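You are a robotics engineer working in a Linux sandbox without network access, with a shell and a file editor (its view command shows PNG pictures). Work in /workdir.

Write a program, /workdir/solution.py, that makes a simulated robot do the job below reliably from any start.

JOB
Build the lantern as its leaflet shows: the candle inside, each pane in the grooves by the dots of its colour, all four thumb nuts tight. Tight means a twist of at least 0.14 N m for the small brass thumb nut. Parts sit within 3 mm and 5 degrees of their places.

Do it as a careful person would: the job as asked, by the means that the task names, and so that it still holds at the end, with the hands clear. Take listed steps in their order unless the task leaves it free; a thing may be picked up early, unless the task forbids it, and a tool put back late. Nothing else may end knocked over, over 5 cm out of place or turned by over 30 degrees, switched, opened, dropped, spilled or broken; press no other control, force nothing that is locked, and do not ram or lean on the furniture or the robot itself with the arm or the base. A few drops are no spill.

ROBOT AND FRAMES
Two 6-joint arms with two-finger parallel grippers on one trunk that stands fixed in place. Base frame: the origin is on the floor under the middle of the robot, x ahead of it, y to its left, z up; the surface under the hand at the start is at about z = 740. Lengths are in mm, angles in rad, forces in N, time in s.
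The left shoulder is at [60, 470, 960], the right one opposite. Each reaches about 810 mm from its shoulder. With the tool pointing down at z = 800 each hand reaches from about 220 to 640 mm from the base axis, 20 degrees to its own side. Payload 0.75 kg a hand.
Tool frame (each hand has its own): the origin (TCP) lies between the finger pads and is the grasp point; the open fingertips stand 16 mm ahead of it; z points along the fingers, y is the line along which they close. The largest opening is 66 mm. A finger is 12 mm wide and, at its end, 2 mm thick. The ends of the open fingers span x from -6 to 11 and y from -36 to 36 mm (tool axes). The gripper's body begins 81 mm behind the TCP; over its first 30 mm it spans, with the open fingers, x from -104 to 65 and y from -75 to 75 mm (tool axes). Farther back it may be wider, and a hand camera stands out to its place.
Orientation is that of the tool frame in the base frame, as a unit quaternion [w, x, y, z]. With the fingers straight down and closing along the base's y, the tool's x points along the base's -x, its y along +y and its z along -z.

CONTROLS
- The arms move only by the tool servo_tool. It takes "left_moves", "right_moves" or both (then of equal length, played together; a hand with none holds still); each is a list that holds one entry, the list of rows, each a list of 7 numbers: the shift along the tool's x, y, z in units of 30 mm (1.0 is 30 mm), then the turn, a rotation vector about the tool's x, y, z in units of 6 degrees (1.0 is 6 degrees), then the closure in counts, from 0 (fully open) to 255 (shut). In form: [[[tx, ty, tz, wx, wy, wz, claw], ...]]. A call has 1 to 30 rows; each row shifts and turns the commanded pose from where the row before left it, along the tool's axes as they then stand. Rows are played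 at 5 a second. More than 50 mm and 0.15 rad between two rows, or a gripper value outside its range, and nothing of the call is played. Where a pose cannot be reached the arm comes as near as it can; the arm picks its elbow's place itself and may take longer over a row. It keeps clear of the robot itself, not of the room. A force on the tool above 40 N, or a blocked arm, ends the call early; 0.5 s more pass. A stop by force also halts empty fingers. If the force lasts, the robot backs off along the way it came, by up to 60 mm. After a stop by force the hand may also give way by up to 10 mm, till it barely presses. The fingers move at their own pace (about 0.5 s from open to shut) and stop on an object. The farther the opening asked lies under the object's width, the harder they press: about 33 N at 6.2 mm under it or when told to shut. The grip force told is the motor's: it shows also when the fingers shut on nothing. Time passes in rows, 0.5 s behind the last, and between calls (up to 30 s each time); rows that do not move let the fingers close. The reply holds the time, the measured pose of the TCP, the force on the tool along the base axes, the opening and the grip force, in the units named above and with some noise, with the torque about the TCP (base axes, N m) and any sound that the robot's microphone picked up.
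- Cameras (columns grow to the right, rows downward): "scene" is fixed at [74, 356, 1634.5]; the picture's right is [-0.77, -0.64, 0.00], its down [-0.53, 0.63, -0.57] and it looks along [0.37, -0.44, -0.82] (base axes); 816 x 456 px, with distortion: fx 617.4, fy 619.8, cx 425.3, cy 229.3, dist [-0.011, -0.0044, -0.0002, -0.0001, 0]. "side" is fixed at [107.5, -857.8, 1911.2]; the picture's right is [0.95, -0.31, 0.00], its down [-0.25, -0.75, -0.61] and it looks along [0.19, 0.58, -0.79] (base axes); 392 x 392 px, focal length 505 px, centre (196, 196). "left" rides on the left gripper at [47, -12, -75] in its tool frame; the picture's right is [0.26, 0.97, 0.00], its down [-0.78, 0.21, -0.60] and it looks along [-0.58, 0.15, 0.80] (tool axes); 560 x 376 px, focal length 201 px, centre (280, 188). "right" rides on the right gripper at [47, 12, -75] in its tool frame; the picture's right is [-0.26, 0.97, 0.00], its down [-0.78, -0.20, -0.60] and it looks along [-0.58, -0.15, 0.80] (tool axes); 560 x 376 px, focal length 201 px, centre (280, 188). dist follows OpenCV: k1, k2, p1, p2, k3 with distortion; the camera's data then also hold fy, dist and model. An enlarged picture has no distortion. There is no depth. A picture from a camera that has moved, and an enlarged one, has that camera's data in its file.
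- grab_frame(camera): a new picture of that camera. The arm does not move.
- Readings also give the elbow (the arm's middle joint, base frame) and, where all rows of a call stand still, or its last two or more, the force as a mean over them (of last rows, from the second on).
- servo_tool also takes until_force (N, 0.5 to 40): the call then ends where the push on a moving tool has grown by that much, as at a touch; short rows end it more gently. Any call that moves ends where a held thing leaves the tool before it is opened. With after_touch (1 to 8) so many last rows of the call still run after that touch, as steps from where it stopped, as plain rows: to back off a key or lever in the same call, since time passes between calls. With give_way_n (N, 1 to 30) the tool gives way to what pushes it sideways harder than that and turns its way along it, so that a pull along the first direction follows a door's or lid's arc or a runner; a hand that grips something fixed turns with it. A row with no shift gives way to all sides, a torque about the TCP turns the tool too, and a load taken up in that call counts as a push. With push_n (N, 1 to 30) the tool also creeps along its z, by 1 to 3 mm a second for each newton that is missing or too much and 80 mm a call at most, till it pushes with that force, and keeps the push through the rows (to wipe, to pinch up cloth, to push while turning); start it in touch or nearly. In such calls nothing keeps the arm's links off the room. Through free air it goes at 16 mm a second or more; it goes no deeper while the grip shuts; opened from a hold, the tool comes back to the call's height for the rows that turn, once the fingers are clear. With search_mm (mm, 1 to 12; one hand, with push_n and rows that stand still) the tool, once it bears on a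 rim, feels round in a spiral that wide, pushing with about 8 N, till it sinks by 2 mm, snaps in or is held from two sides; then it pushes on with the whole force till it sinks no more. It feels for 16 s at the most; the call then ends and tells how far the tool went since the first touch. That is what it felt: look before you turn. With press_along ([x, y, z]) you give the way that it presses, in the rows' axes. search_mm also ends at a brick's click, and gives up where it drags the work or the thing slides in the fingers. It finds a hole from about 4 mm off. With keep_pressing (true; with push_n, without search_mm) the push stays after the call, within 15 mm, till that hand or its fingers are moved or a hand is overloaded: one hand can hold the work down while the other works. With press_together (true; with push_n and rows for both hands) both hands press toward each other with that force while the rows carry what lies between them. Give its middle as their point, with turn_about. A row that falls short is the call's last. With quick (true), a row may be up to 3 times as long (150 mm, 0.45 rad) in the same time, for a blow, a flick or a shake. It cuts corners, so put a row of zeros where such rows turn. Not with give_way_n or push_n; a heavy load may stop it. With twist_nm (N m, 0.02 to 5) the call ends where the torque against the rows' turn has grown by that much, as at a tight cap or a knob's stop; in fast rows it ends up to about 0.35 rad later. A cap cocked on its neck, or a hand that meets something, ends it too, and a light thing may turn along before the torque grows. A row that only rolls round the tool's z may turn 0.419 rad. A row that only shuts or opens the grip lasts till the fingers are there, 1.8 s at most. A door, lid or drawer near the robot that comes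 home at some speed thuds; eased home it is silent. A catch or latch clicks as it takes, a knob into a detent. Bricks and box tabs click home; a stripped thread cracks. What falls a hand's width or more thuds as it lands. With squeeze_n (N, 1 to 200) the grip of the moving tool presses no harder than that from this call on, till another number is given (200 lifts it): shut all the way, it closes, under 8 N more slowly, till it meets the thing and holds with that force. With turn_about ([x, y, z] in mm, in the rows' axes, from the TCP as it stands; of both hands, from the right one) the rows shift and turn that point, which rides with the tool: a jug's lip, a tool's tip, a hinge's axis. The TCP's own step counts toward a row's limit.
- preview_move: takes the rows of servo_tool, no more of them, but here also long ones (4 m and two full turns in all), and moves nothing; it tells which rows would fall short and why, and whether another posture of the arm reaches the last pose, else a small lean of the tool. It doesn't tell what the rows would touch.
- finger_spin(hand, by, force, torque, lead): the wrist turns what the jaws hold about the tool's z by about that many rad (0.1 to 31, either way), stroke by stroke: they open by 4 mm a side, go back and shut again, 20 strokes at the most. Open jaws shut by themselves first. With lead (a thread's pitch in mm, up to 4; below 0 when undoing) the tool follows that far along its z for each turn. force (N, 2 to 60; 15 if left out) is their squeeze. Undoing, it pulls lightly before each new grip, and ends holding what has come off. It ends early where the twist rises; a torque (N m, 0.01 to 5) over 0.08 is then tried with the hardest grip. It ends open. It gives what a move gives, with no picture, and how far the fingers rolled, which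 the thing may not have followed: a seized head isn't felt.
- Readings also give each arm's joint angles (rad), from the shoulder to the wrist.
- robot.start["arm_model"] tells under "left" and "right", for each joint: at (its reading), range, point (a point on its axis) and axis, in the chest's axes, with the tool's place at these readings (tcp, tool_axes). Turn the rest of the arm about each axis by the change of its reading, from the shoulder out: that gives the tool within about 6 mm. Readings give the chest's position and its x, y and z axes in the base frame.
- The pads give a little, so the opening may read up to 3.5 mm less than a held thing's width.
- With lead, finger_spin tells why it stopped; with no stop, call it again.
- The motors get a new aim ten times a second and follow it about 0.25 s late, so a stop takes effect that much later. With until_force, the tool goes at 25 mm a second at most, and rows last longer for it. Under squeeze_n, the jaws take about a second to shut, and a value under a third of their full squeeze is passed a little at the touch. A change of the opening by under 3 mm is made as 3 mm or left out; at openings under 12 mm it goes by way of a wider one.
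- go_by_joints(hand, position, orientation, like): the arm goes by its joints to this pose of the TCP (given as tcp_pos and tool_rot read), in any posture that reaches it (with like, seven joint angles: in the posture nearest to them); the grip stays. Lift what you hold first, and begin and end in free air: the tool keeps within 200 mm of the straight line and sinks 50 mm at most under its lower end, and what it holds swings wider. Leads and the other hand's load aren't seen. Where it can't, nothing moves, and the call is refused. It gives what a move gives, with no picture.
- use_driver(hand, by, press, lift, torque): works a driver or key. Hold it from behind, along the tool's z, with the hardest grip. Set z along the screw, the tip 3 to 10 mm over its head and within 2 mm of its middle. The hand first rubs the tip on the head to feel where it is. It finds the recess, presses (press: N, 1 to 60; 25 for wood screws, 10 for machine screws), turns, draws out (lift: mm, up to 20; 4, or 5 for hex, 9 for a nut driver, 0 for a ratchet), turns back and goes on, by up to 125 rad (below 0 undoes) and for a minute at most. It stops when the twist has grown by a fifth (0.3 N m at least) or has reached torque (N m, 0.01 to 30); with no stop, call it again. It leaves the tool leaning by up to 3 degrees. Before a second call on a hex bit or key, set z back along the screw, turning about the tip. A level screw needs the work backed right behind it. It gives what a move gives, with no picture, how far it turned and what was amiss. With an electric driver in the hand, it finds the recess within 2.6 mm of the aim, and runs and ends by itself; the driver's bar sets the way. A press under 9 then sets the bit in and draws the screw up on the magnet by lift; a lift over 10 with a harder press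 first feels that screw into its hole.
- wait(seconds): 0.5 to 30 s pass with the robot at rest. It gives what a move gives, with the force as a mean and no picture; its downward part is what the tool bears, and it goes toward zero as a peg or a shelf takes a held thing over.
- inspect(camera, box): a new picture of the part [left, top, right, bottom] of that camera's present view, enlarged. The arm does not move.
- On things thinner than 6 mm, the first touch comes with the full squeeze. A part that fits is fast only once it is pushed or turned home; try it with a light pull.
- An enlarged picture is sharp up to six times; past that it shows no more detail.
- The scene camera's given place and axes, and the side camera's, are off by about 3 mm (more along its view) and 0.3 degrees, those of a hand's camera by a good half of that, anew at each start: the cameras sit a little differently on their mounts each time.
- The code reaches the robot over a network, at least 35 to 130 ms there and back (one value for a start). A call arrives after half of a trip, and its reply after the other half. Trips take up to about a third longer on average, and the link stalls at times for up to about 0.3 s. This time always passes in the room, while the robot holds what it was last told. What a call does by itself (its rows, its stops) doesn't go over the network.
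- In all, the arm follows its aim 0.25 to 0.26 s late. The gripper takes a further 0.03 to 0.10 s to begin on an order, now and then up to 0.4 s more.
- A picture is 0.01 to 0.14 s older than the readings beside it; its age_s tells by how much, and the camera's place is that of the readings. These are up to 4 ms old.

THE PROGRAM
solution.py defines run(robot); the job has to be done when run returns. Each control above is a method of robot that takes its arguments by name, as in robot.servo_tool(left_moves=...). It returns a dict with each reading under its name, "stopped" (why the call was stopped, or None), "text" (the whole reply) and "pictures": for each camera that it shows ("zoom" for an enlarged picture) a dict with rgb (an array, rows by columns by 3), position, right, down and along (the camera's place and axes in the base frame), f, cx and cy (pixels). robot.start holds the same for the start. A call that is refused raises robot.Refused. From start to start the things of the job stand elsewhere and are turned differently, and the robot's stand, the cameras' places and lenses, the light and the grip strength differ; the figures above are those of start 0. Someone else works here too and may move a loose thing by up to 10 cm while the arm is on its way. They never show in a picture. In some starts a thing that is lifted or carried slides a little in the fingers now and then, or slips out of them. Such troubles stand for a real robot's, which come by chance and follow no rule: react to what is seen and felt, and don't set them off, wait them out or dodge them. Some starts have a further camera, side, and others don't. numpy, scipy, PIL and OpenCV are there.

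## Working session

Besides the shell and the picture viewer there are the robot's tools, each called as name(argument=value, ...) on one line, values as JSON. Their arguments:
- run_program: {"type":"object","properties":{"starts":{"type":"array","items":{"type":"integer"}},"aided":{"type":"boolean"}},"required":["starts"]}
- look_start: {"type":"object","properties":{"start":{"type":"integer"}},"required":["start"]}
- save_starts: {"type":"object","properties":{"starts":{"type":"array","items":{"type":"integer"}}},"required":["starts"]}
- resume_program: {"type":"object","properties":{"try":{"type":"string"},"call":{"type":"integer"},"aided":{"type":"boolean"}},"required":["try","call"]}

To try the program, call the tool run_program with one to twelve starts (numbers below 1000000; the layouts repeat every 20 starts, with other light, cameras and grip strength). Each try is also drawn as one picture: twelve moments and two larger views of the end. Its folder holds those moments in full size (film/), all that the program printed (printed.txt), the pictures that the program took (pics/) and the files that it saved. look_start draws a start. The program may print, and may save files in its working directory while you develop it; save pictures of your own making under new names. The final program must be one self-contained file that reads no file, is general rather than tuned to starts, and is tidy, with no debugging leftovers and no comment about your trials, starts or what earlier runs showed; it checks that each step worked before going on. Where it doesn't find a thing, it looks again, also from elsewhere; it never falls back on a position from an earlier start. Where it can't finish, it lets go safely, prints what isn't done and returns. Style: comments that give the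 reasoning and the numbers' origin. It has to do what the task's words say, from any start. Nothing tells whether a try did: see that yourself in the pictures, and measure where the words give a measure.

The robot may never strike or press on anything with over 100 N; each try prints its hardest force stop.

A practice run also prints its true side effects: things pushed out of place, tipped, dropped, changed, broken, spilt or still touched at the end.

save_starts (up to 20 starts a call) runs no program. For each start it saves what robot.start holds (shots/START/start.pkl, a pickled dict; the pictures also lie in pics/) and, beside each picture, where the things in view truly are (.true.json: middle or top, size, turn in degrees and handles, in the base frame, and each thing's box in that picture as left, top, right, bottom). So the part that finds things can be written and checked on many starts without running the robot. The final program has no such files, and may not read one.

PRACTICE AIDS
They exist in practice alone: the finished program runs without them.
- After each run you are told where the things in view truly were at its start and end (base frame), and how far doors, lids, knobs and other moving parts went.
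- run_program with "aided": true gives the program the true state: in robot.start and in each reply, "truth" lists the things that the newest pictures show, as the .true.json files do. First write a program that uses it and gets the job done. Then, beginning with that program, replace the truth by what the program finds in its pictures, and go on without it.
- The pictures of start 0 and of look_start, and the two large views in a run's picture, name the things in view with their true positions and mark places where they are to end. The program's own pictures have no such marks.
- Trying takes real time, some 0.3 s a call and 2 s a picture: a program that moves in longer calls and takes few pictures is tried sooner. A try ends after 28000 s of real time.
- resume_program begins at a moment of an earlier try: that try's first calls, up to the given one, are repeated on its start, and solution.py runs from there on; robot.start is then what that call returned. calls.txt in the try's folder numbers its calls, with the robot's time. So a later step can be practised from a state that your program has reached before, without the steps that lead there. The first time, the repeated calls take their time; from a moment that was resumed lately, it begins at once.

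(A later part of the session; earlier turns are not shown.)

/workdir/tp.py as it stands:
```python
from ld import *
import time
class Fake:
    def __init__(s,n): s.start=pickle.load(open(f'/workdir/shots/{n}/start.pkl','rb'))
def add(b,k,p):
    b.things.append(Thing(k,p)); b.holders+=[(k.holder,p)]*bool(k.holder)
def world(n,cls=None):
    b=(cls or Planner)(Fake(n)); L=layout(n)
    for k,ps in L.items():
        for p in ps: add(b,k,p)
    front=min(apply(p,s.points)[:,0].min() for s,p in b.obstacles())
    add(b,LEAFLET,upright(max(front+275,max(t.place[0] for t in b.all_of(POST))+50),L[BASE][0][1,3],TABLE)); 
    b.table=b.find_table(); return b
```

```bash
cd /workdir && cat src/p8_job.py; cat src/p5_bench.py
```

```text
# ----------------------------------------------------------------------------
# The job
# ----------------------------------------------------------------------------

LEAFLET_ORDER = [CANDLE, POST, PANES["green"], PANES["blue"], PANES["yellow"], PANES["red"], ROOF, NUT]


def square_places(point):
    return [(upright(*point, k * np.pi / 2), 0) for k in range(4)]


class Job(Hands):
    first_stand = None      # where the base stood at the start
    within_reach = False

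    # --- getting ready ---

    def find_base(self):
        """Look along the table with either hand till a closer look confirms the base's dots: (arm, pose)."""
        for x, out in ((330, 120), (260, 250), (380, 330)):
            for arm in (self.right, self.left):
                arm.swing_to(arm.angles_for(frame((x, arm.sign * out, 1030), tool_axes(0, 0.25)), 1))
                middle = np.array([x + 110, arm.sign * (out - 110), BASE_TOP])
                view = arm.look(middle + corners((-130, -260, 0), (130, 260, 0)), 1.0)
                guess = spot(BASE, view, middle, 240)[0][1]
                pose = sight_base(arm.look(apply(guess, RODS * 1.4), 1.4), guess, 20)
                if pose is not None:
                    return arm, pose
                arm.swing_to(arm.angles_for(self.rest_pose(arm), 1))
        raise Trouble("the lantern's base wasn't found")

    def calibrate(self):
        """Find the base, and each arm's errors from views of it."""
        for arm in self.arms:
            arm.errors = np.zeros(18)
            arm.go_by_joints(arm.angles_for(self.rest_pose(arm), 1))
        first, pose = self.find_base()
        sightings = [(first, first.q, inverse(first.pose @ first.mount) @ pose)]
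        base, misfit = upright(*pose[:2, 3], BASE_TOP, yaw_of(pose)), 0
        for arm in (first, self.other(first)):
            seen, poses = 0, calibration_poses(arm, base, 7)
            for q in poses:
                arm.swing_to(q)
                view = arm.look(apply(base, RODS * 1.4), 1.15 if seen > 1 else 1.6)
                pose = sight_base(view, base) if seen > 1 else None
                pose = sight_base(view, base, 50) if pose is None else pose
                if pose is not None:
                    seen += 1
                    sightings.append((arm, view.q, inverse(view.camera) @ pose))
                    base, misfit = calibrate(self.arms, sightings, base)
                elif len(poses) < 11:
                    poses.append(q)
            arm.swing_to(arm.angles_for(self.rest_pose(arm), 1))
            if seen < 5 or misfit > 3:
                raise Trouble(f"the {arm.side} hand's views of the base are too few or don't agree")
        self.things, self.first_stand = [Thing(BASE, base)], base
        return misfit

    def draw_base_near(self):
        """Slide the base to where the right hand reaches all of it, after clearing its way."""
        for _ in range(6):
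            stuck = [thing for thing in self.small_things() if not self.carries(thing)]
            stand, pulls = self.base.pose, []
            if self.farthest_rod(stand) > WORK_REACH or any(self.handiness(t, stand) == 3 for t in stuck):
                pulls = self.plan_tow(stuck)
            if pulls:
                stand = pulls[-1][1][-1]
            elif self.farthest_rod(stand) > WORK_REACH:
                break
            swept = [(BASE.solids[0], pose) for _, poses in pulls for pose in poses[:1:-3]]
            # Those with the fewest ways to be carried get the first choice of a spot.
            for thing in sorted(self.small_things(), key=lambda thing: len(self.carries(thing))):
                if thing in stuck:
                    continue
                if clearance(solids_at(thing.kind, thing.pose), swept) < 12 or self.handiness(thing, stand) == 3:
                    self.ferry(thing, self.plan_ferry(thing, stand, swept, spares=(35, 20, 10, 0)))
                elif self.handiness(thing, stand, 18) == 3:     # it may get stuck, and is moved if there is a safer spot
                    if plan := self.plan_ferry(thing, stand, swept, spares=(35, 20)):
                        self.ferry(thing, plan)
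            if not pulls:
                self.within_reach = True
                return
            self.tow(*pulls[0])
        raise Trouble("the base couldn't be drawn within reach")

    # --- the leaflet's steps; each goes on from a part that is in the hand already ---

    def take_small(self, kind):
        """Get a nut or the candle into the right hand, fingers straight down."""
        if not self.right.thing:
            # Those that the lantern may yet shut in go first, then the handiest.
            thing = min((t for t in self.small_things() if t.kind is kind), key=lambda t: (
                self.handiness(t) == 3, self.handiness(t, self.base.pose, 25) < 3, self.handiness(t)))
            while takers := self.handiness(thing):
                self.ferry(thing, self.plan_ferry(thing, takers=takers))
            self.take(self.right, thing, holds(kind, [0]))
        return self.right.thing

    def free_rod(self, kind):
        """The farthest rod that has no part of this kind yet."""
        free = [rod for rod in RODS if all(norm((thing.place - apply(self.base.pose, rod))[:2]) > 20
                                           for thing in self.all_of(kind) if thing.fitted)]
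        return max(free, key=lambda rod: norm(apply(self.base.pose, rod) - self.right.shoulder))

    def set_candle(self, kind):
        self.take_small(kind)
        # The gripper passes between the rods only square to them.
        self.set_in(self.right, square_places(-UP * POCKET), POCKET, self.look_at_base,
                    across=0.9, lean_deg=1.5, yaw_deg=3)

    def set_post(self, kind):
        arm = self.right
        if not arm.thing:
            post = min((p for p in self.all_of(kind) if not p.fitted), key=lambda p: norm(p.place - arm.shoulder))
            self.take(arm, post, holds(kind, (0, 0.12, 0.25)))
        self.set_in(arm, square_places(self.free_rod(kind) - UP * POCKET), ROD_TOP - 1 - BASE_TOP + POCKET,
                    self.look_at_base, across=0.9, lean_deg=0.8, yaw_deg=1.5)

    def set_pane(self, kind):
        arm, pane = self.right, self.all_of(kind)[0]
        if pane.held is None:
            # By the edge nearest the robot, with the fingers almost level and the wrist bent up.
            by_side = holds(kind, (1.2, 1.36, 1.05, 0.92, 0.84), (-33, 74))
            if can_grip(self.left, kind, pane.pose, by_side, self.obstacles([pane]), -1):
                self.take(self.left, pane, by_side, -1)
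            else:
                self.take(arm, pane, holds(kind, (0, 0.3, 0.5, 0.65), (20, kind.hold[0])))
        if not arm.thing:
            self.hand_over(pane)
        # With the camera outside the lantern, the held pane hides few of the base's dots.
        side = upright(0, 0, 0, SIDE_COLOURS.index(kind.name.split()[0]) * np.pi / 2)
        outside = np.sign((inverse(pane.held) @ arm.mount)[1, 3])
        places = [(side @ upright(47, 0, 0, -outside * yaw), cost) for yaw, cost in ((np.pi / 2, 0), (-np.pi / 2, 3))]
        self.set_in(arm, places, POST_TOP - BASE_TOP, self.look_at_base, across=0.7, lean_deg=0.8, yaw_deg=0.8)

    def set_roof(self, kind):
        arm = self.right
        if not arm.thing:
            self.visit_base(arm)
            self.take(arm, self.roof, holds(kind, [0]))
        # The held roof hides the lantern, so the calibrated arm goes by the last view of it.
        self.set_in(arm, square_places(UP * (ROOF_TOP - BASE_TOP)), ROD_TOP - 1 - POST_TOP,
                    lambda arm: self.base.pose, across=0.7, lean_deg=0.7, yaw_deg=0.6)

    def start_nut(self):
        arm, rod = self.right, self.free_rod(NUT)
        nut = self.take_small(NUT)
        # The camera is over the roof then, beside the knob.
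        places = [(upright(*rod[:2], ROOF_TOP - BASE_TOP, bearing(rod) + yaw), 0) for yaw in (1.2, -1.2)]
        place, _ = self.enter(arm, places, ROD_TOP - ROOF_TOP, self.look_at_roof, NUT_START,
                              across=0.6, lean_deg=1.0, yaw_deg=9)
        arm.relax()
        nut.pose, nut.held, nut.fitted, arm.thing = raised(self.base.pose @ place, NUT_START), None, True, None
        return nut

    def return_to_nut(self, nut):
        arm = self.right
        arm.set_fingers(NUT.width + 12)
        self.travel(arm, frame((*nut.place[:2], ROOF_TOP + 55), tool_axes(bearing(nut.place - arm.shoulder))))
        if not self.look_at_nut(arm, nut):
            self.lose(nut, nut.place)
            raise Trouble("a nut has left its rod")

    def set_nut(self, kind):
        arm = self.right
        if not arm.thing:
            self.visit_base(arm)
        nut = next((nut for nut in self.all_of(kind) if nut.fitted and not nut.done), None)
        if nut:
            self.return_to_nut(nut)
        else:
            nut = self.start_nut()
        self.run_down(arm, nut)
        torque, tightness = self.tighten(arm, nut)
        print(f"A nut was twisted with {torque:.2f} N m, and has settled to an estimated {tightness:.2f} N m.")
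        if tightness < TIGHT:
            raise Trouble("a nut isn't tight")
        nut.done = True
        self.let_go(arm, kind)

    # --- the whole ---

    def unfinished(self):
        return [kind for kind in LEAFLET_ORDER if sum(thing.done for thing in self.all_of(kind)) < kind.count]

    def advance(self):
        """Do the next thing that is to be done."""
        if not self.things:
            self.calibrate()
        elif self.missing():
            self.survey(self.first_stand[:3, 3])
            self.table = self.table or self.find_table()
        elif not self.within_reach:
            self.draw_base_near()
        else:
            kind = self.unfinished()[0]
            {CANDLE: self.set_candle, POST: self.set_post, ROOF: self.set_roof, NUT: self.set_nut}.get(
                kind, self.set_pane)(kind)

    def free_hands(self):
        """Find out what the hands still hold, and lift them clear of the work."""
        reply = self.robot.wait(seconds=0.5)
        for arm in self.arms:
            arm.read(reply)
            thing = arm.thing
            if thing and arm.width < 0.3 * thing.kind.width:
                arm.thing = None
                if self.other(arm).thing is not thing:
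                    self.lose(thing, arm.pose[:3, 3])
            if not arm.thing and not arm.opening:
                arm.set_fingers(arm.width + 2 * FINGER_ROOM)
        if clearance(*(self.hand_at(arm, arm.pose) for arm in self.arms)) < 15:
            self.rise(self.right, 60)           # in a hand-over the right hand is on top
        for arm in (self.right, self.left):
            if lowest(self.hand_at(arm, arm.pose)) < ROD_TOP + 20 or not arm.aim_known:
                self.rise(arm, 40)

    def recover(self, setbacks):
        """Get back to a known state. A part is gripped anew if it is small, or has failed twice; a pane can't be."""
        self.free_hands()
        if not self.things or not self.table:
            return
        for arm in self.arms:
            kind = arm.thing and arm.thing.kind
            if kind in (NUT, CANDLE) or kind in (POST, ROOF) and setbacks % 2 == 0:
                self.set_aside(arm)
        if not self.missing() and not (self.right.thing and self.right.thing.kind is ROOF):
            try:
                self.visit_base(self.right)
            except Trouble:
                self.search_base(self.right)
        # A base that has been moved may be out of reach again, and a part that has may be in the way.
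        self.within_reach &= any(post.fitted for post in self.all_of(POST)) or bool(self.right.thing)

    def build(self):
        """Advance till all is done, or seven tries in a row have brought no further part into the lantern."""
        setbacks, shaken, done = 0, False, 0
        while self.unfinished() and setbacks < 7:
            try:
                if shaken:
                    self.recover(setbacks)
                shaken = False
                self.advance()
            except Exception as trouble:    # a refused call or a fit that breaks down is met like any other trouble
                print("Trouble:", trouble)
                setbacks, shaken = setbacks + 1, True
            if sum(thing.done for thing in self.things) > done:
                setbacks, done = 0, done + 1

    def withdraw(self):
        """End with both hands empty and clear."""
        self.free_hands()
        for arm in self.arms:
            if arm.thing and not self.set_aside(arm):
                raise Trouble(f"there is no free spot for the {arm.thing.kind.name}")
        for arm in self.arms:
            self.park(arm)


def run(robot):
    job = Job(robot)
    job.build()
    try:
        job.withdraw()
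    except (Trouble, robot.Refused) as trouble:
        print("Trouble:", trouble)
    left_over = ", ".join(kind.name for kind in job.unfinished())
    print(f"Not done: {left_over}." if left_over else "The lantern is built.")
# ----------------------------------------------------------------------------
# The bench: where things are, and how the hands get round them
# ----------------------------------------------------------------------------

UNDER_ROOF = block(66, 66, TABLE - ROOF_TOP, 0)     # no room for a hand, which has to rise from wherever it is


class Thing:
    """A part with its pose as last seen; while a hand has it, held is its pose in the tool's frame."""

    def __init__(self, kind, pose):
        self.kind, self.pose = kind, pose
        self.held = None
        self.fitted = False         # it is in the lantern
        self.done = False           # and needs no more work

    @property
    def place(self):
        return self.pose[:3, 3]


def distances(points, obstacles):
    """From each point to the nearest obstacle."""
    return np.min([solid.distance(apply(inverse(pose), points)) for solid, pose in obstacles], axis=0)


def clearance(parts, obstacles):
    """The narrowest gap between two lists of (solid, pose), counted up to 40 mm."""
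    middles = np.array([apply(pose, solid.middle) for solid, pose in parts]).reshape(-1, 3)
    radii, gap = np.array([solid.radius for solid, _ in parts]), 40.0
    for obstacle in obstacles:
        for k in np.flatnonzero(distances(middles, [obstacle]) - radii < gap):
            gap = min(gap, gap_between(*parts[k], *obstacle))
    return gap


def gripper_at(tool, opening):
    return [(solid, tool) for solid in PALM] + fingers_at(tool, opening)


def solids_at(kind, pose):
    return [(solid, pose) for solid in kind.solids]


def lowest(parts):
    return min(apply(pose, solid.points)[:, 2].min() for solid, pose in parts)


class Bench:
    def __init__(self, robot):
        self.robot = robot
        self.left, self.right = self.arms = Arm(robot, "left"), Arm(robot, "right")
        self.things = []
        self.holders = []
        self.lost = []              # where parts were when they went missing

    def other(self, arm):
        return self.left if arm is self.right else self.right

    def all_of(self, kind):
        return [thing for thing in self.things if thing.kind is kind]

    @property
    def base(self):
        return self.all_of(BASE)[0]

    @property
    def roof(self):
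        return self.all_of(ROOF)[0]

    def obstacles(self, but=()):
        solids = list(self.holders)
        for thing in self.things:
            if thing not in but and thing.held is None:
                solids += solids_at(thing.kind, thing.pose)
                solids += [(UNDER_ROOF, thing.pose)] * (thing.kind is ROOF and thing.fitted)
        return solids

    def hand_at(self, arm, tool):
        """The gripper and its load."""
        load = solids_at(arm.thing.kind, tool @ arm.thing.held) if arm.thing else []
        return gripper_at(tool, arm.width) + load

    # --- getting about ---

    def rest_pose(self, arm, bend=1):
        """Out of the way in front of the shoulder; with the wrist bent up, the fingers point ahead."""
        if bend > 0:
            return frame((290, arm.sign * 420, 1020), tool_axes(-arm.sign * 0.3))
        return frame((470, arm.sign * 290, 1030), tool_axes(-arm.sign * 0.4, 1.36))

    def park(self, arm):
        """Take a hand out of the way; the other one goes first if it stands between."""
        bend = np.sign(arm.q[4])
        if norm((arm.pose - self.rest_pose(arm, bend))[:3, 3]) < 30:
            return
        if self.route(arm, self.rest_pose(arm, bend), bend) is None:
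            other = self.other(arm)
            self.travel(other, self.rest_pose(other, np.sign(other.q[4])), np.sign(other.q[4]))
        self.travel(arm, self.rest_pose(arm, bend), bend)

    def use(self, arm):
        """Make room for a hand."""
        self.park(self.other(arm))

    def route(self, arm, goal, bend):
        """Up, across and down, as low as is clear by 15 mm, else where it is clearest; None if there is no way.

        Nothing on the table overhangs, so only the other hand can be in the way of the upright legs.
        """
        other = self.other(arm)
        other_hand, ways = self.hand_at(other, other.pose), []
        obstacles = self.obstacles() + other_hand
        for top in np.arange(min(arm.pose[2, 3], goal[2, 3]), 1160, 20):
            up, down = (arm.column(pose, UP * max(top - pose[2, 3], 0), bend) for pose in (arm.pose, goal))
            if not (up and down):
                continue
            gap = min(clearance(self.hand_at(arm, arm.pose_at(q)), other_hand) for q in up + down)
            for q in up[-1:] + arm.swing(up[-1], down[-1], 100):
                if gap > 7:
                    hand = self.hand_at(arm, arm.pose_at(q))
                    gap = min(gap, lowest(hand) - TABLE - 5, clearance(hand, obstacles))
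            if gap > 7:
                ways.append((gap, up[1:] + arm.swing(up[-1], down[-1]) + down[-2::-1] + down[:1]))
            if gap > 15:
                break
        return max(ways, key=lambda way: way[0], default=(0, None))[1]

    def travel(self, arm, goal, bend=1):
        if np.sign(arm.q[4]) != bend:
            self.park(arm)
            arm.go_by_joints(arm.angles_for(self.rest_pose(arm, bend), bend))
        path = self.route(arm, goal, bend)
        if path is None:
            raise Trouble(f"the {arm.side} hand has no free way to {goal[:3, 3].round()}")
        arm.follow(path)

    def lookout(self, arm, target, height=1110, heading=0.0, back=40):
        """Take the camera to the given height, as nearly over the target as the arm gets; tells whether it could.

        The fingers leave a band from -7 to 31 degrees off the tool's axis free; the target goes in its middle.
        """
        self.use(arm)
        ahead = about_z(heading)[:, 0]
        eye = np.array([*(target - back * ahead)[:2], height])
        for _ in range(20):
            axes = tool_axes(heading, np.arctan2((target - eye) @ ahead, height - target[2]) - 0.21)
            pose = frame(eye - axes @ arm.mount[:3, 3], axes)
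            if (arm.angles_for(pose, 1, 590) is not None
                    and clearance(self.hand_at(arm, pose), self.obstacles()) > 25):
                self.travel(arm, pose)
                return True
            eye -= 20 * unit((eye - arm.shoulder) * FLAT)
        return False

    # --- finding things ---

    def measure(self, arm, kind, guess, half=14):
        """Enlarge the picture round a standing part: its pose, or None if it isn't there.

        The colour cues find it roughly, unless the camera looks from as low as the part itself,
        or the part has been stood on the table without its holder.
        """
        view = arm.look(np.vstack([apply(guess, kind.shape) + half * shift for shift in circle(1, 0, 4)]), 1.05)
        rough, set_aside = guess, kind.holder and guess[2, 3] < TABLE + 3
        if view.camera[2, 3] > apply(guess, kind.shape)[:, 2].max() + 30 and not set_aside:
            yaws = yaw_of(guess) + np.arange(-2, 3) * 0.05 if kind.period > 2 else None
            score, rough = spot(kind, view, guess[:3, 3], half, yaws)[0]
            if score < kind.score:
                return None
        if kind.dots is not None:
            pose, count = fit_dots(view, rough, kind.dots)
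            return upright(*pose[:2, 3], guess[2, 3], yaw_of(pose)) if count >= 15 else None
        others = [(solid, pose) for solid, pose in self.obstacles()
                  if solid not in kind.solids or norm(pose[:2, 3] - rough[:2, 3]) > 25]
        if kind.holder and not set_aside:
            others.append((kind.holder, rough))
        # A post's cues tell little of its turn, and its place only within about 10 mm.
        turns, spread = ((0, 0.52, -0.52), (6, 6, 0.3, 0, 0, 0.18)) if kind is POST else \
            ((0,), (3, 3, 0.3, 0, 0, 0.05 * bool(kind.period)))
        pose, share = max((fit_outline(view, rough @ upright(0, 0, 0, yaw), kind, spread, others=others)
                           for yaw in turns), key=lambda fit: fit[1])
        return upright(*pose[:2, 3], guess[2, 3], yaw_of(pose)) if share > kind.share else None

    def lose(self, thing, place):
        self.things.remove(thing)
        self.lost.append(place * FLAT + UP * (TABLE + 20))

    def look_again(self, arm, thing):
        """Measure a standing part anew; tells how far it was from where it was thought to be."""
        before = thing.pose
        pose = self.measure(arm, thing.kind, before)
        if pose is None:
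            self.lose(thing, thing.place)
            raise Trouble(f"the {thing.kind.name} isn't at {thing.place[:2].round()} any more")
        turned = wrapped(yaw_of(pose) - yaw_of(before), thing.kind.period or 1e-9)
        thing.pose = upright(*pose[:3, 3], yaw_of(before) + turned)
        return norm(thing.place - before[:3, 3])

    def confirm(self, arm, thing):
        """Look at a new find from closer by. Patterns on the floor shift with the viewpoint and drop out."""
        for heading in (0.0, -arm.sign * 0.7):
            self.lookout(arm, thing.place + UP * 30, 1035, heading, back=50)
            pose = self.measure(arm, thing.kind, thing.pose)
            if pose is not None and norm(pose[:3, 3] - thing.place) < 9:
                thing.pose = pose
                self.holders += [(thing.kind.holder, pose)] * bool(thing.kind.holder)
                return
        self.things.remove(thing)

    def search(self, arm, target, kinds, half=150):
        """From where the hand is, add the parts of these kinds that are missing and stand round the target."""
        view = arm.look(target + corners((-half, -half * 1.3, 0), (half, half * 1.3, 0)), 0.8)
        known = len(self.things)
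        for kind in kinds:
            if len(self.all_of(kind)) == kind.count:
                continue
            middle = np.r_[target[:2], kind.level]
            if kind is LEAFLET:
                score, pose = spot(kind, view, middle, half, np.arange(-0.5, 0.5, 0.03))[0]
                self.things += [Thing(kind, pose)] * (score > kind.score)
                continue
            for score, guess in spot(kind, view, middle, half, count=kind.count + 1):
                if (score > kind.score and len(self.all_of(kind)) < kind.count and self.is_new(kind, guess)
                        and view.sees(apply(guess, [kind.shape.mean(axis=0)]), self.obstacles())[0]):
                    pose = self.measure(arm, kind, guess)
                    if pose is not None and self.is_new(kind, pose):
                        self.things.append(Thing(kind, pose))
        for thing in sorted(self.things[known:], key=lambda thing: thing.place[1]):
            if thing.kind is not LEAFLET:
                self.confirm(arm, thing)

    def is_new(self, kind, pose):
        return all(norm((thing.place - pose[:3, 3])[:2]) > max(kind.width, 15) for thing in self.all_of(kind))

    def missing(self):
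        return [kind for kind in KINDS if len(self.all_of(kind)) < kind.count]

    def survey(self, middle):
        """Look over the table till every part is known: first round where one went missing,
        then in rows to either side of the middle, and all that a second time from other sides."""
        for heading, shift, back in ((0, 0, 60), (0.5, 110, 140)):
            looks = [(arm, place, back) for place in self.lost
                     for arm in sorted(self.arms, key=lambda arm: norm(place - arm.shoulder))]
            for arm, sideways in ((self.right, (-140, -360)), (self.left, (80, 300))):
                # The hand stays this side of the middle, as the leaflet stands behind it.
                looks += [(arm, middle * FLAT + (x, y + arm.sign * shift, TABLE + 30), max(back, x + 20))
                          for k, y in enumerate(sideways) for x in (-110, 20, 150)[::1 - 2 * k]]
            for arm, target, distance in looks:
                if self.missing() and self.lookout(arm, target, heading=-arm.sign * heading, back=distance):
                    self.search(arm, target, KINDS)
        if self.missing() == [LEAFLET]:     # it is only an obstacle: take all behind the parts for it
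            edge = max(apply(pose, solid.points)[:, 0].max() for solid, pose in self.obstacles())
            self.things.append(Thing(LEAFLET, upright(edge + 10, middle[1], TABLE)))
        if self.missing():
            raise Trouble("not found: " + ", ".join(kind.name for kind in self.missing()))
        self.lost = []
```

```bash
cd /workdir && cat fk.py && cat src/dev.py src/e6.py && cat ed.py
```

```text
"""kinematic dry run of the whole job on the true layouts"""
from tp import *
print_=print
import ld, traceback
B=[None]; WORST={}; STAGE=['']; TIME=[0]
def check(arm,path):
    b=B[0]; other=b.other(arm)
    for q in path[::2]+path[-1:]:
        tool=arm.pose_at(q); skip=[t for t in b.things if norm((t.place-tool[:3,3])[:2])<(75 if t.kind is BASE and STAGE[0]=='tow' else 22)]
        g=clearance([(s,tool) for s in PALM],b.obstacles()+gripper_at(other.pose,other.width)); g=min(g,clearance(fingers_at(tool,arm.width),b.obstacles(skip+[t for t in b.things if t.kind.name.endswith('pane') or t.kind is ROOF])))
        if STAGE[0]!='towing' and g<WORST.get(STAGE[0],(3,))[0]: WORST[STAGE[0]]=(round(float(g)),arm.side[0],tool[:3,3].round().tolist())
def follow(s,path,learn=True,**k):
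    if path is None or any(q is None for q in path): raise Trouble('no path')
    check(s,path); s.q=path[-1].copy(); TIME[0]+=len(path)/5+.6
def trim(s,goal,*a,**k):
    q=s.angles_for(goal,None,605); assert q is not None,'trim'; s.q=q; TIME[0]+=3; return True
def fingers(s,o):
    s.opening=o; s.width=o or s.next.width-1
def gbj(s,q): s.aim_known=True; s.q=q.copy(); TIME[0]+=3
Arm.follow,Arm.trim,Arm.set_fingers,Arm.go_by_joints,Arm.relax,Arm.next=follow,trim,fingers,gbj,lambda s:None,None
Arm.roll=lambda s,*a,**k:None
Arm.look=lambda s,*a,**k:None
class FJ(Job):
    def look_again(s,arm,t,*a): return 0
    def look_at_base(s,arm,*a): return s.base.pose
    look_at_roof=look_at_base
    def look_at_load(s,arm): pass
    def look_at_offer(s,pane,*a): pane.pose=s.left.pose@pane.held
    def shows_in_place(s,*a): return True
    def tighten(s,*a): s.walk(WALK[0]); return .2,.2
    def walk(s,d,t=.02): s.note_base(s.base.pose@upright(*RNG[0].normal(size=2)*d,0,RNG[0].normal()*t*d/2))
    def set_pane(s,k): super().set_pane(k); s.walk(WALK[0]/3)
    def search_base(s,arm): s.lookout(arm,s.base.place)
    def stand_on(s,arm,seated): arm.move(seated@inverse(arm.thing.held)); return 0
    def close_on(s,arm,t,tool): arm.next=t.kind; super().close_on(arm,t,tool)
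    def tow(s,rod,poses):
        STAGE[0]='towing'; s.right.next=BASE; super().tow(rod,poses); STAGE[0]='tow'; s.walk(WALK[0]*.8,.03); OVER[0]=distances(apply(s.base.pose,BASE_RIM),s.table).max(); OVER[1]+=1
    def run_down(s,arm,nut): arm.move(frame((*nut.place[:2],ROOF_TOP+18.5),arm.pose[:3,:3]))
    def ferry(s,t,*a,**k): COUNT[0]+=1; super().ferry(t,*a,**k)
COUNT=[0]; WALK=[0]; RNG=[np.random.default_rng(0)]; OVER=[0,0]
def dry(n,edit=None):
    b=B[0]=world(n,FJ); WORST.clear(); TIME[0]=0; COUNT[0]=0; t0=time.time(); OVER[:]=0,0
    if edit: edit(b)
    for a in b.arms: a.q=a.angles_for(b.rest_pose(a),1)
    msg='ok'; b.first_stand=b.base.pose
    try:
        while b.unfinished(): STAGE[0]=b.unfinished()[0].name if b.within_reach else 'tow'; b.advance()
        STAGE[0]='end'; b.free_hands=lambda:None; b.withdraw()
    except Exception as e: msg=f'!! {STAGE[0]} {e!r} '+' '.join(f.name for f in traceback.extract_tb(e.__traceback__)[2:])
    print(n,msg,f'tows {OVER[1]} over {OVER[0]:.0f} ferries {COUNT[0]} sim {TIME[0]:.0f} cpu {time.time()-t0:.0f}',WORST,flush=True); return b
if __name__=='__main__':
    for n in map(int,sys.argv[1:]): dry(n)
# ---- dev only ----
import pickle, time, traceback
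np.set_printoptions(precision=2, suppress=True, linewidth=220)
LOG=[]; TAG=['']; NOTE=open('note.txt','w'); ROB=[None]; CALLS=[0]
def note(*a): print(f'[{CALLS[0]}|{len(LOG)-1}]',*a,file=NOTE,flush=True)
_look=Arm.look
def look_logged(self,*a,**k):
    v=_look(self,*a,**k); d=dict(v.__dict__); d['rgb']=cv2.imencode('.png',d['rgb'])[1]
    LOG.append(dict(tag=TAG[0],view=d,mount=self.mount,clock=self.reply['clock'],call=CALLS[0])); return v
Arm.look=look_logged
_spot,_fo,_fd=spot,fit_outline,fit_dots
def spot(kind,view,middle,half,*a,**k):
    r=_spot(kind,view,middle,half,*a,**k)
    if r[0][0]>.1: LOG[-1].setdefault('spots',[]).append((kind.name,half,r))
    return r
def fit_outline(view,pose,kind,spread,pivot=None,others=()):
    r=_fo(view,pose,kind,spread,pivot,others); LOG[-1].setdefault('fits',[]).append((kind.name,pose,spread,pivot,r)); return r
def fit_dots(view,pose,dots,*a,**k):
    r=_fd(view,pose,dots,*a,**k); LOG[-1].setdefault('dots',[]).append((len(dots),pose,r)); return r
class Counting:
    def __init__(s,r): s.r=r; s.start=r.start; s.Refused=r.Refused; s.truth={}
    def __getattr__(s,n):
        f=getattr(s.r,n)
        def g(**k):
            CALLS[0]+=1; r=f(**k)
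            if r.get('truth'): s.truth=r['truth']
            odd=[l for l in r['text'].split('\n') if not l.startswith(('left_','right_','chest','clock','right joints allow','left joints allow','stops so far'))]
            if odd and n not in('inspect','grab_frame'): note('!!',n,odd)
            return r
        return g
def dump(b,**k):
    pickle.dump(dict(log=LOG,errors={a.side:a.errors for a in b.arms},things=[(t.kind.name,t.pose) for t in b.things],**k),open('log.pkl','wb'))
def rel(P): return np.r_[P[:3,3],np.degrees(turn_vector(P))].round(1)
KN={k.name:k for k in KINDS+[BASE]}
def checkpoint(b,name):
    st=dict(call=CALLS[0],things=[(t.kind.name,t.pose,t.held,t.fitted,t.done) for t in b.things],job=dict(lost=b.lost,first_stand=b.first_stand,within_reach=b.within_reach),holders=[([k.name for k in KINDS if k.holder is h][0],p) for h,p in b.holders],
        table=b.table and (b.table[0][0].points,b.table[0][1]),arms=[dict({k:v for k,v in a.__dict__.items() if k not in('robot','reply','thing')},thing=a.thing and b.things.index(a.thing)) for a in b.arms],
        pics={s:dict(b.robot.start['pictures'][s],rgb=None) for s in('left','right')})
    pickle.dump(st,open(f'ck_{name}.pkl','wb')); note('== checkpoint',name,'clock',max(a.reply['clock'] for a in b.arms))
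def restore(robot,st):
    b=Job.__new__(Job); r=b.robot=Counting(robot); CALLS[0]=st['call']; now=r.start
    r.start=dict(now,pictures={s:dict(p,rgb=np.zeros((376,560,3),np.uint8)) for s,p in st['pics'].items()})
    b.things=[]
    for n,p,h,f,d in st['things']: t=Thing(KN[n],p); t.held,t.fitted,t.done=h,f,d; b.things.append(t)
    b.holders=[(KN[n].holder,p) for n,p in st['holders']]; b.__dict__.update(st['job'])
    b.table=st['table'] and [(Solid(corners(st['table'][0].min(0),st['table'][0].max(0))),st['table'][1])]
    b.arms=[]
    for d in st['arms']:
        a=Arm.__new__(Arm); a.__dict__.update(d); a.robot=r; a.thing=None if d['thing'] is None else b.things[d['thing']]; a.reply={'clock':0}; a.aim_known=d.get('aim_known',True); b.arms.append(a)
    b.left,b.right=b.arms
    return b
def traced(cls,name,show):
    f=getattr(cls,name)
    def g(self,*a,**k):
        r=f(self,*a,**k); note(name,show(self,r,*a,**k)); return r
    setattr(cls,name,g)
def last_share():
    l=LOG[-1]; return [round(float(f[-1][1]),2) for f in l.get('fits',[])]+[int(d[-1][1]) for d in l.get('dots',[])][:4]
traced(Bench,'look_again',lambda s,r,arm,t:f'{t.kind.name} {t.place[:2].round(1)} moved {r:.1f} {last_share()}')
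traced(Hands,'look_at_base',lambda s,r,arm:f'{rel(r)} {last_share()}')
def upr(h): return np.degrees(np.arctan2(h[:2,2],-h[2,2])).round(1)
traced(Hands,'look_at_load',lambda s,r,arm:f'{arm.thing.kind.name} at {apply(arm.thing.held,UP*arm.thing.kind.hold[0]).round(1)} foot {arm.thing.held[:3,3].round(1)} lean {upr(arm.thing.held)} w {arm.width} {last_share()}')
_trim=Arm.trim
def trim_logged(s,goal,tip=(0,0,0),**k):
    c=CALLS[0]; f=lambda:(s.miss(goal,tip)*[1,1,1,57,57,57]).round(1); m=f(); r=_trim(s,goal,tip,**k); note('trim',m,'->',f(),CALLS[0]-c,r); return r
Arm.trim=trim_logged
traced(Hands,'height_over',lambda s,r,arm,seated:f'{r:.1f} off {rel(inverse(seated)@arm.pose@arm.thing.held)} F {arm.reply[arm.side+"_ft_force"]}')
traced(Hands,'look_at_roof',lambda s,r,arm:f'{rel(r)} {last_share()}')
traced(Hands,'twist',lambda s,r,arm:f'{r:.3f} w {arm.width} grip {arm.reply["right_grip_force"]}')
traced(Hands,'grip_nut_anew',lambda s,r,arm,nut:f'{nut.place.round(1)} in hand {apply(inverse(arm.pose),nut.place).round(1)} w {arm.width} {last_share()}')
traced(Planner,'plan_ferry',lambda s,r,t,*a,**k:r and f'{t.kind.name} {t.place[:2].round()} {r[0].side} {np.degrees(lean_of(r[1]@frame(axes=POINTING_DOWN))):.0f} {r[2][:2,3]}')
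traced(Planner,'plan_tow',lambda s,r,*a:[(rod,rel(p[-1])[[0,1,5]]) for rod,p in r])
traced(Planner,'plan_hand_over',lambda s,r,p:f'{rel(r[0]@p.held)} {rel(r[1])} {rel(r[2])}')
traced(Hands,'shows_in_place',lambda s,r,arm,t,*a:f'{t.kind.name} {r} {last_share()}')
traced(Hands,'tighten',lambda s,r,*a:f'{r[0]:.3f} {r[1]:.3f}')
traced(Hands,'search_base',lambda s,r,arm:f'{rel(s.base.pose)} {last_share()}')
traced(Arm,'roll',lambda s,r,a,**k:f'{a:.2f} q {s.q[5]:.2f} T {s.wrist_torque():.3f} {bool(r)}')
traced(Job,'calibrate',lambda s,r:f'{r:.2f} {np.degrees(s.left.errors[:6]).round(1)} {np.degrees(s.right.errors[:6]).round(1)}')
traced(Bench,'survey',lambda s,r,*a:[(t.kind.name[:3],*t.place[:2].round().astype(int).tolist()) for t in s.things])
STEP=[0]; STOP=[99]
class Halt(BaseException): pass
def guarded(name):
    f=getattr(Job,name)
    def g(b,*a):
        STEP[0]+=1; TAG[0]=f'{STEP[0]}'+(name if name!='advance' else 'cal' if not b.things else 'survey' if b.missing() else 'tow' if not b.within_reach else b.unfinished()[0].name.split()[0])
        try: f(b,*a)
        except Exception as e:
            note('TROUBLE',TAG[0],repr(e)[:200],' '.join(x.name for x in traceback.extract_tb(e.__traceback__) if x.name!='g')); raise
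        if name=='advance':
            checkpoint(b,TAG[0]); STOP[0]-=1
            if STOP[0]<=0: raise Halt
    setattr(Job,name,g)
for n in('advance','recover','withdraw'): guarded(n)
_Job=Job; _run=run
def run(robot):
    global Job
    if robot.start['clock']>1:
        b=restore(robot,pickle.loads(base64.b64decode(STATE))); STOP[0]=COUNT; STEP[0]=int(''.join(c for c in AFTER if c.isdigit()))
        for a in b.arms:
            if a.side+'_tcp_pos' in robot.start: a.read(robot.start)
    else: b=Job(Counting(robot))
    Job=lambda r:b
    try: _run(b.robot)
    except Halt: print('halted')
    finally: dump(b)
def sub(path, pairs):
    path='/workdir/src/'+path; s=open(path).read()
    for a,b in pairs:
        if isinstance(a,tuple):
            i=s.index(a[0]); j=s.index(a[1],i) if a[1] else len(s); s=s[:i]+b+s[j:]
        else:
            assert a in s,(path,a); s=s.replace(a,b)
    open(path,'w').write(s)
```

```bash
cd /workdir && cat src/p3_arm.py
```

```text
# ----------------------------------------------------------------------------
# The arms
# ----------------------------------------------------------------------------

JOINTS = [0, 1, 3, 4, 5, 6]     # the readings list a third joint that never moves
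FULL_OPENING = 66.0
WRIST_TO_TCP = 200.0
FULL_STRETCH = 603.0
# A joint that has slid stops this far off its aim (reading less aim), first
# when it turned forwards, then backwards. These are only starting values; each
# arm learns its own. The shoulder's are for a wrist 450 mm out.
USUAL_LAG = np.array([[-4, 1, -2, -3, -3, -5], [4, 41, 12, 3, 3, 5]]) * 1e-3
# A sticking joint lands about this far from where it is sent.
LANDING_SCATTER = np.array([1.2, 3.0, 2.5, 3.5, 3.5, 3.5]) * 1e-3
JOINT_SETS = [list(s) for n in range(1, 7) for s in itertools.combinations(range(6), n)]


class Arm:
    """One arm: its calibrated model, and moves that allow for its friction.

    q holds the motors' angles as read, aim those last ordered. The true pose
    follows from q, the joints' zero errors and how the shoulder sits on the trunk.
    """

    def __init__(self, robot, side):
        self.robot, self.side = robot, side
        self.sign = 1 if side == "left" else -1
        model = robot.start["arm_model"][side]
        chest = np.array(robot.start["chest position"]).round()
        self.rest = np.array(model["at"])[JOINTS]
        self.limits = np.array(model["range"])[JOINTS]
        self.pivots = np.array(model["point"])[JOINTS] + chest
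        self.axes = unit(np.array(model["axis"])[JOINTS])
        axes = Rotation.from_matrix(np.array(model["tool_axes"]).T).as_matrix()
        self.rest_pose = frame(np.array(model["tcp"]) + chest, axes)
        self.given_mount = inverse(self.rest_pose) @ camera_pose(robot.start["pictures"][side])
        self.errors = np.zeros(18)  # six each for the joints' zeros, the shoulder and the camera's mount
        self.lag = USUAL_LAG.copy()
        self.q = self.rest.copy()
        self.aim, self.aim_known = self.rest.copy(), False
        self.opening = FULL_OPENING
        self.thing = None           # what it holds
        self.read(robot.start)

    # --- model ---

    def chain(self, q):
        """The tool's pose by the maker's model, and its Jacobian."""
        pose, axes, pivots = np.eye(4), [], []
        for axis, pivot, angle in zip(self.axes, self.pivots, q - self.rest):
            axes.append(pose[:3, :3] @ axis)
            pivots.append(apply(pose, pivot))
            rotation = turn(axis * angle)
            pose = pose @ frame(pivot - rotation @ pivot, rotation)
        pose = pose @ self.rest_pose
        return pose, np.vstack([np.cross(axes, pose[:3, 3] - np.array(pivots)).T, np.array(axes).T])

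    @property
    def seat(self):
        return nudged(frame(self.pivots[1]), self.errors[6:12]) @ frame(-self.pivots[1])

    def pose_at(self, q):
        return self.seat @ self.chain(q + self.errors[:6])[0]

    @property
    def pose(self):
        return self.pose_at(self.q)

    @property
    def mount(self):
        return nudged(self.given_mount, self.errors[12:])

    @property
    def shoulder(self):
        return self.pivots[1] + self.errors[6:9]

    def angles_for(self, pose, bend=None, stretch=596.0):
        """Motor angles for a true pose, or None where it is out of reach.

        bend is the sign of the wrist's pitch. The stretched arm is 606 mm
        long from shoulder to wrist; close to that it can't be steered. Within
        120 mm of the waist's axis the wrist would meet the arm's own foot.
        Plans ask for less stretch than moves, and get more room at the other limits too.
        """
        bend = bend or np.sign(self.q[4])
        shoulder, elbow, wrist = self.pivots[1], self.pivots[2], self.pivots[4]
        change = inverse(self.seat) @ pose @ inverse(self.rest_pose)
        goal = apply(change, wrist) - shoulder
        upper, fore = elbow - shoulder, wrist - elbow
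        if norm(goal) > stretch or norm(goal[:2]) < 120:
            return None
        d = np.zeros(6)
        d[0] = angle_about(self.axes[0], wrist - shoulder, goal)
        cosine = (goal @ goal - upper @ upper - fore @ fore) / (2 * norm(upper) * norm(fore))
        d[2] = np.arccos(cosine) - angle_about(self.axes[2], upper, fore)
        swing, fold = turn(self.axes[0] * d[0]), turn(self.axes[2] * d[2])
        d[1] = angle_about(self.axes[1], upper + fold @ fore, swing.T @ goal)
        left_over = (swing @ turn(self.axes[1] * d[1]) @ fold).T @ change[:3, :3]
        roll, pitch, spin = self.axes[3:]
        along = left_over @ spin
        d[4] = (bend * np.arccos(np.clip(roll @ along, -1, 1))
                - angle_about(pitch, roll, spin))
        d[3] = angle_about(roll, turn(pitch * d[4]) @ spin, along)
        d[5] = turn_vector((turn(roll * d[3]) @ turn(pitch * d[4])).T @ left_over) @ spin
        q = wrapped(self.rest + d - self.errors[:6])
        room, gap = (0.12, 7) if stretch < FULL_STRETCH else (0.05, 0)
        inside = (q > self.limits[:, 0] + room) & (q < self.limits[:, 1] - room)
        # With a straight wrist the two roll joints line up and can't be told apart.
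        return q if inside.all() and abs(q[4]) > 0.2 and self.gap_to_trunk(q, pose) > gap else None

    def gap_to_trunk(self, q, pose):
        """How near the hand is to the robot's own stand: truly, or as the uncalibrated robot reckons."""
        if pose[0, 3] > 450 or pose[2, 3] > 1000:
            return np.inf
        points = np.vstack([apply(pose, HAND_POINTS), apply(self.chain(q)[0], HAND_POINTS)])
        points = points[points[:, 0] < 190]
        return min(solid.distance(points).min(initial=np.inf) for solid in TRUNK)

    def drawn_in(self, pose):
        """The pose, shifted towards the shoulder where the arm is too short for it."""
        wrist = apply(pose, (0, 0, -WRIST_TO_TCP)) - self.shoulder
        too_far = max(norm(wrist[:2]) - np.sqrt((FULL_STRETCH - 1) ** 2 - wrist[2] ** 2), 0)
        return frame(-unit(wrist * FLAT) * too_far) @ pose

    def angles_read(self, pose, near, turn_noise):
        """Motor angles from a reported pose, which is finer than the joint readings."""
        weight = np.r_[np.full(3, 1 / 0.05), np.full(3, 1 / turn_noise)]
        q = near.copy()
        for _ in range(3):
            now, jacobian = self.chain(q)
            miss = np.r_[pose[:3, 3] - now[:3, 3], turn_vector(pose[:3, :3] @ now[:3, :3].T)]
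            q += np.linalg.lstsq(np.vstack([jacobian * weight[:, None], np.eye(6) / 0.002]),
                                 np.r_[miss * weight, (near - q) / 0.002], rcond=None)[0]
        return q

    # --- talking to the robot ---

    def read(self, reply):
        w, x, y, z = reply[self.side + "_tool_rot"]
        pose = frame(reply[self.side + "_tcp_pos"], Rotation.from_quat([x, y, z, w]).as_matrix())
        self.q = self.angles_read(pose, np.array(reply[self.side + "_joint angles"])[JOINTS], 8e-4)
        self.width = reply[self.side + "_gripper_width"]
        self.reply = reply
        return reply

    def send(self, aims, **options):
        """Play motor aims, one a row, split where a step is too long for a row."""
        rows, last = [], self.chain(self.aim)[0]
        for aim in aims:
            step = inverse(last) @ self.chain(aim)[0]
            parts = int(max(norm(step[:3, 3]) / 44, norm(turn_vector(step)) / 0.137)) + 1
            for k in range(1, parts + 1):
                pose = self.chain(self.aim + (aim - self.aim) * k / parts)[0]
                step, last = inverse(last) @ pose, pose
                rows.append(np.r_[step[:3, 3], turn_vector(step)])
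            self.aim = aim
        for first in range(0, len(rows), 30):
            if stop := self.play(rows[first:first + 30], **options):
                raise Trouble(f"the {self.side} arm's move ended early: {stop}")

    def play(self, rows, **options):
        """Play rows with the present opening; tells why they were stopped, if they were."""
        closure = 255 * (1 - self.opening / FULL_OPENING)
        moves = [[float(value) for value in (*row[:3] / 30, *row[3:] / np.radians(6), closure)] for row in rows]
        stop = self.read(self.robot.servo_tool(**{self.side + "_moves": [moves]}, **options))["stopped"]
        if stop:    # the robot then aims at about where the tool is
            self.aim, self.aim_known = self.q.copy(), False
        return stop

    def roll(self, angle, row=0.4, **options):
        """Turn the last joint alone, in rows of the given length; tells why it was stopped, if it was."""
        count = max(int(np.ceil(abs(angle) / row)), 1)
        self.aim = self.aim + np.eye(6)[5] * angle
        return self.play([np.eye(6)[5] * angle / count] * count, **options)

    def wrist_torque(self):
        """The last motor's torque, forwards. The robot gives it in the axes of its uncalibrated model."""
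        return -self.chain(self.q)[0][:3, 2] @ self.reply[self.side + "_ft_torque"]

    def easy_aim(self, q):
        """The aim that neither pushes nor pulls, so that friction holds every joint where it is."""
        return q - self.lag.mean(axis=0) * self.load(q)

    def relax(self, sinking=False):
        """Take all push off the joints. During long work the shoulder creeps up unless it is close to sinking."""
        aim = self.easy_aim(self.q)
        if sinking:
            aim[1] = self.q[1] - (self.lag[0, 1] + 0.002) * self.load(self.q)[1]
        self.send([aim] * 2)

    def go_by_joints(self, q):
        """A free-air move that may change the wrist's posture; it also makes the aim known."""
        aim = self.easy_aim(q)
        pose = self.chain(aim)[0]
        x, y, z, w = map(float, Rotation.from_matrix(pose[:3, :3]).as_quat())
        self.read(self.robot.go_by_joints(
            hand=self.side, position=[float(v) for v in pose[:3, 3]], orientation=[w, x, y, z],
            like=[float(v) for v in np.insert(aim, 2, 0)]))
        self.aim, self.aim_known = (self.q.copy(), False) if self.reply["stopped"] else (aim, True)

    # --- moves ---

    def load(self, q):
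        """The shoulder's sag and friction grow with how far out the hand is."""
        out = norm((self.chain(q)[0][:3, 3] - self.pivots[1])[:2])
        return np.array([1, out / 450, 1, 1, 1, 1])

    def follow(self, path, learn=True, **options):
        """Run along motor angles, leading each joint by the lag of its direction."""
        if path is None or any(q is None for q in path):
            raise Trouble(f"the {self.side} arm can't reach that far")
        aims, aim, at = [], self.easy_aim(self.q), self.q.copy()
        backwards, moved = np.zeros(6, int), np.zeros(6, bool)
        for q in path:
            moves = abs(q - at) > 0.002
            backwards[moves] = (q < at)[moves]
            lead = self.lag[backwards, range(6)] * self.load(q)
            moved |= moves
            at[moves] = q[moves]
            aim = np.where(moved, q - lead, aim)
            aims.append(aim)
        before = self.q
        self.send(aims, **options)
        if learn:
            self.learn(moved & (abs(self.q - before) > 0.003), backwards, 0.5)

    def learn(self, joints, backwards, rate):
        seen = (self.q - self.aim) / self.load(self.q)
        for j in np.flatnonzero(joints):
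            self.lag[backwards[j], j] += rate * (seen[j] - self.lag[backwards[j], j])

    def move(self, goal, speed=150.0, **options):
        """Along a straight line, eased at both ends."""
        start = self.pose
        rows = max(norm(goal[:3, 3] - start[:3, 3]) / (speed / 5),
                   norm(turn_vector(goal[:3, :3] @ start[:3, :3].T)) / 0.11)
        path = [self.angles_for(self.drawn_in(between(start, goal, share)), None, FULL_STRETCH) for share in eased(rows)]
        if not is_smooth(path) or norm((self.drawn_in(goal) - goal)[:3, 3]) > 6:
            raise Trouble(f"the {self.side} arm can't reach {goal[:3, 3].round()}")
        self.follow(path + path[-1:], **options)

    def swing(self, a, b, speed=220.0):
        """Motor angles along an even turn of all joints."""
        way = norm(self.pose_at(b)[:3, 3] - self.pose_at(a)[:3, 3])
        rows = max(way / (speed / 5), abs(b - a)[:5].max() / 0.12, abs(b - a)[5] / 0.135)
        return [a + share * (b - a) for share in eased(rows)]

    def swing_to(self, q):
        self.follow(self.swing(self.q, q) + [q])

    def column(self, pose, shift, bend, row=32):
        """Motor angles from a pose along a mostly upward shift, or None."""
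        shares = [0, *eased(norm(shift) / row)] if norm(shift) > 1 else [0]
        path = [self.angles_for(self.drawn_in(frame(share * shift) @ pose), bend, FULL_STRETCH) for share in shares]
        return path if is_smooth(path) else None

    def miss(self, goal, tip):
        """How far a point riding with the tool, and the tool's turn, are from the goal."""
        pose = self.pose
        return np.r_[apply(goal, tip) - apply(pose, tip),
                     turn_vector(goal[:3, :3] @ pose[:3, :3].T)]

    def trim(self, goal, tip=(0, 0, 0), across=1.0, height=1.5, lean_deg=0.8, yaw_deg=0.8, tries=14):
        """Bring the tip within the given tolerances of its goal; tells whether it got there.

        Every joint that is moved lands a little off, so each try moves just
        the set of joints that promises the smallest miss; friction holds the rest.
        """
        weight = 1 / np.r_[across, across, height, np.radians([lean_deg, lean_deg, yaw_deg])]
        for _ in range(tries):
            miss = self.miss(goal, tip) * weight
            if max(norm(miss[:2]), abs(miss[2]), norm(miss[3:5]), abs(miss[5])) < 1:
                return True
            pose, jacobian = self.chain(self.q + self.errors[:6])
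            jacobian[:3] += np.cross(jacobian[3:].T, pose[:3, :3] @ tip).T
            jacobian *= weight[:, None]
            scatter = (norm(jacobian.T) * LANDING_SCATTER) ** 2
            options = []
            for joints in JOINT_SETS:
                columns = jacobian[:, joints]
                step = np.linalg.solve(columns.T @ columns + np.eye(len(joints)) * 50, columns.T @ miss)
                cost = norm(miss - columns @ step) ** 2 + 0.5 * scatter[joints].sum()
                options.append((cost, joints, step))
            _, joints, step = min(options, key=lambda option: option[0])
            change = np.zeros(6)
            change[joints] = step
            self.creep(change)
        return False

    def creep(self, change):
        """One small step of some joints. One that still sticks is led harder next time."""
        moves, backwards, before = change != 0, (change < 0).astype(int), self.q
        lead = self.lag[backwards, range(6)] * self.load(self.q)
        aim = np.where(moves, self.q + change - lead, self.easy_aim(self.q))
        self.send([aim, aim])
        slid = (self.q - before) * np.sign(change) > 0.001
        self.learn(moves & slid, backwards, 0.6)
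        for j in np.flatnonzero(moves & ~slid):
            self.lag[backwards[j], j] -= np.sign(change[j]) * np.clip(abs(change[j]), 0.002, 0.006)

    def set_fingers(self, opening):
        self.opening = min(opening, FULL_OPENING)
        self.send([self.aim] * 2)

    # --- camera ---

    def look(self, points=None, margin=1.15):
        """A picture from the hand, enlarged to take in the given points."""
        given = self.robot.start["pictures"][self.side]
        box = None
        if points is not None:
            box = View(given, self.pose @ self.mount).box_round(points, margin)
        if box is None:
            picture = self.robot.grab_frame(camera=self.side)["pictures"][self.side]
        else:
            picture = self.robot.inspect(camera=self.side, box=box)["pictures"]["zoom"]
        self.q = self.angles_read(camera_pose(picture) @ inverse(self.given_mount), self.q, 1e-4)
        return View(picture, self.pose @ self.mount, self)


def is_smooth(path):
    return all(q is not None for q in path) and not (abs(np.diff(path, axis=0)) > 0.6).any()


def eased(rows):
    """Shares of a way for about so many full-speed rows, with a soft start and end."""
    count = int(np.ceil(rows)) + (2 if rows > 2 else 0) or 1
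    speeds = np.minimum(np.minimum(np.arange(count) + 1, count - np.arange(count)), 3)
    return np.cumsum(speeds) / speeds.sum()
```

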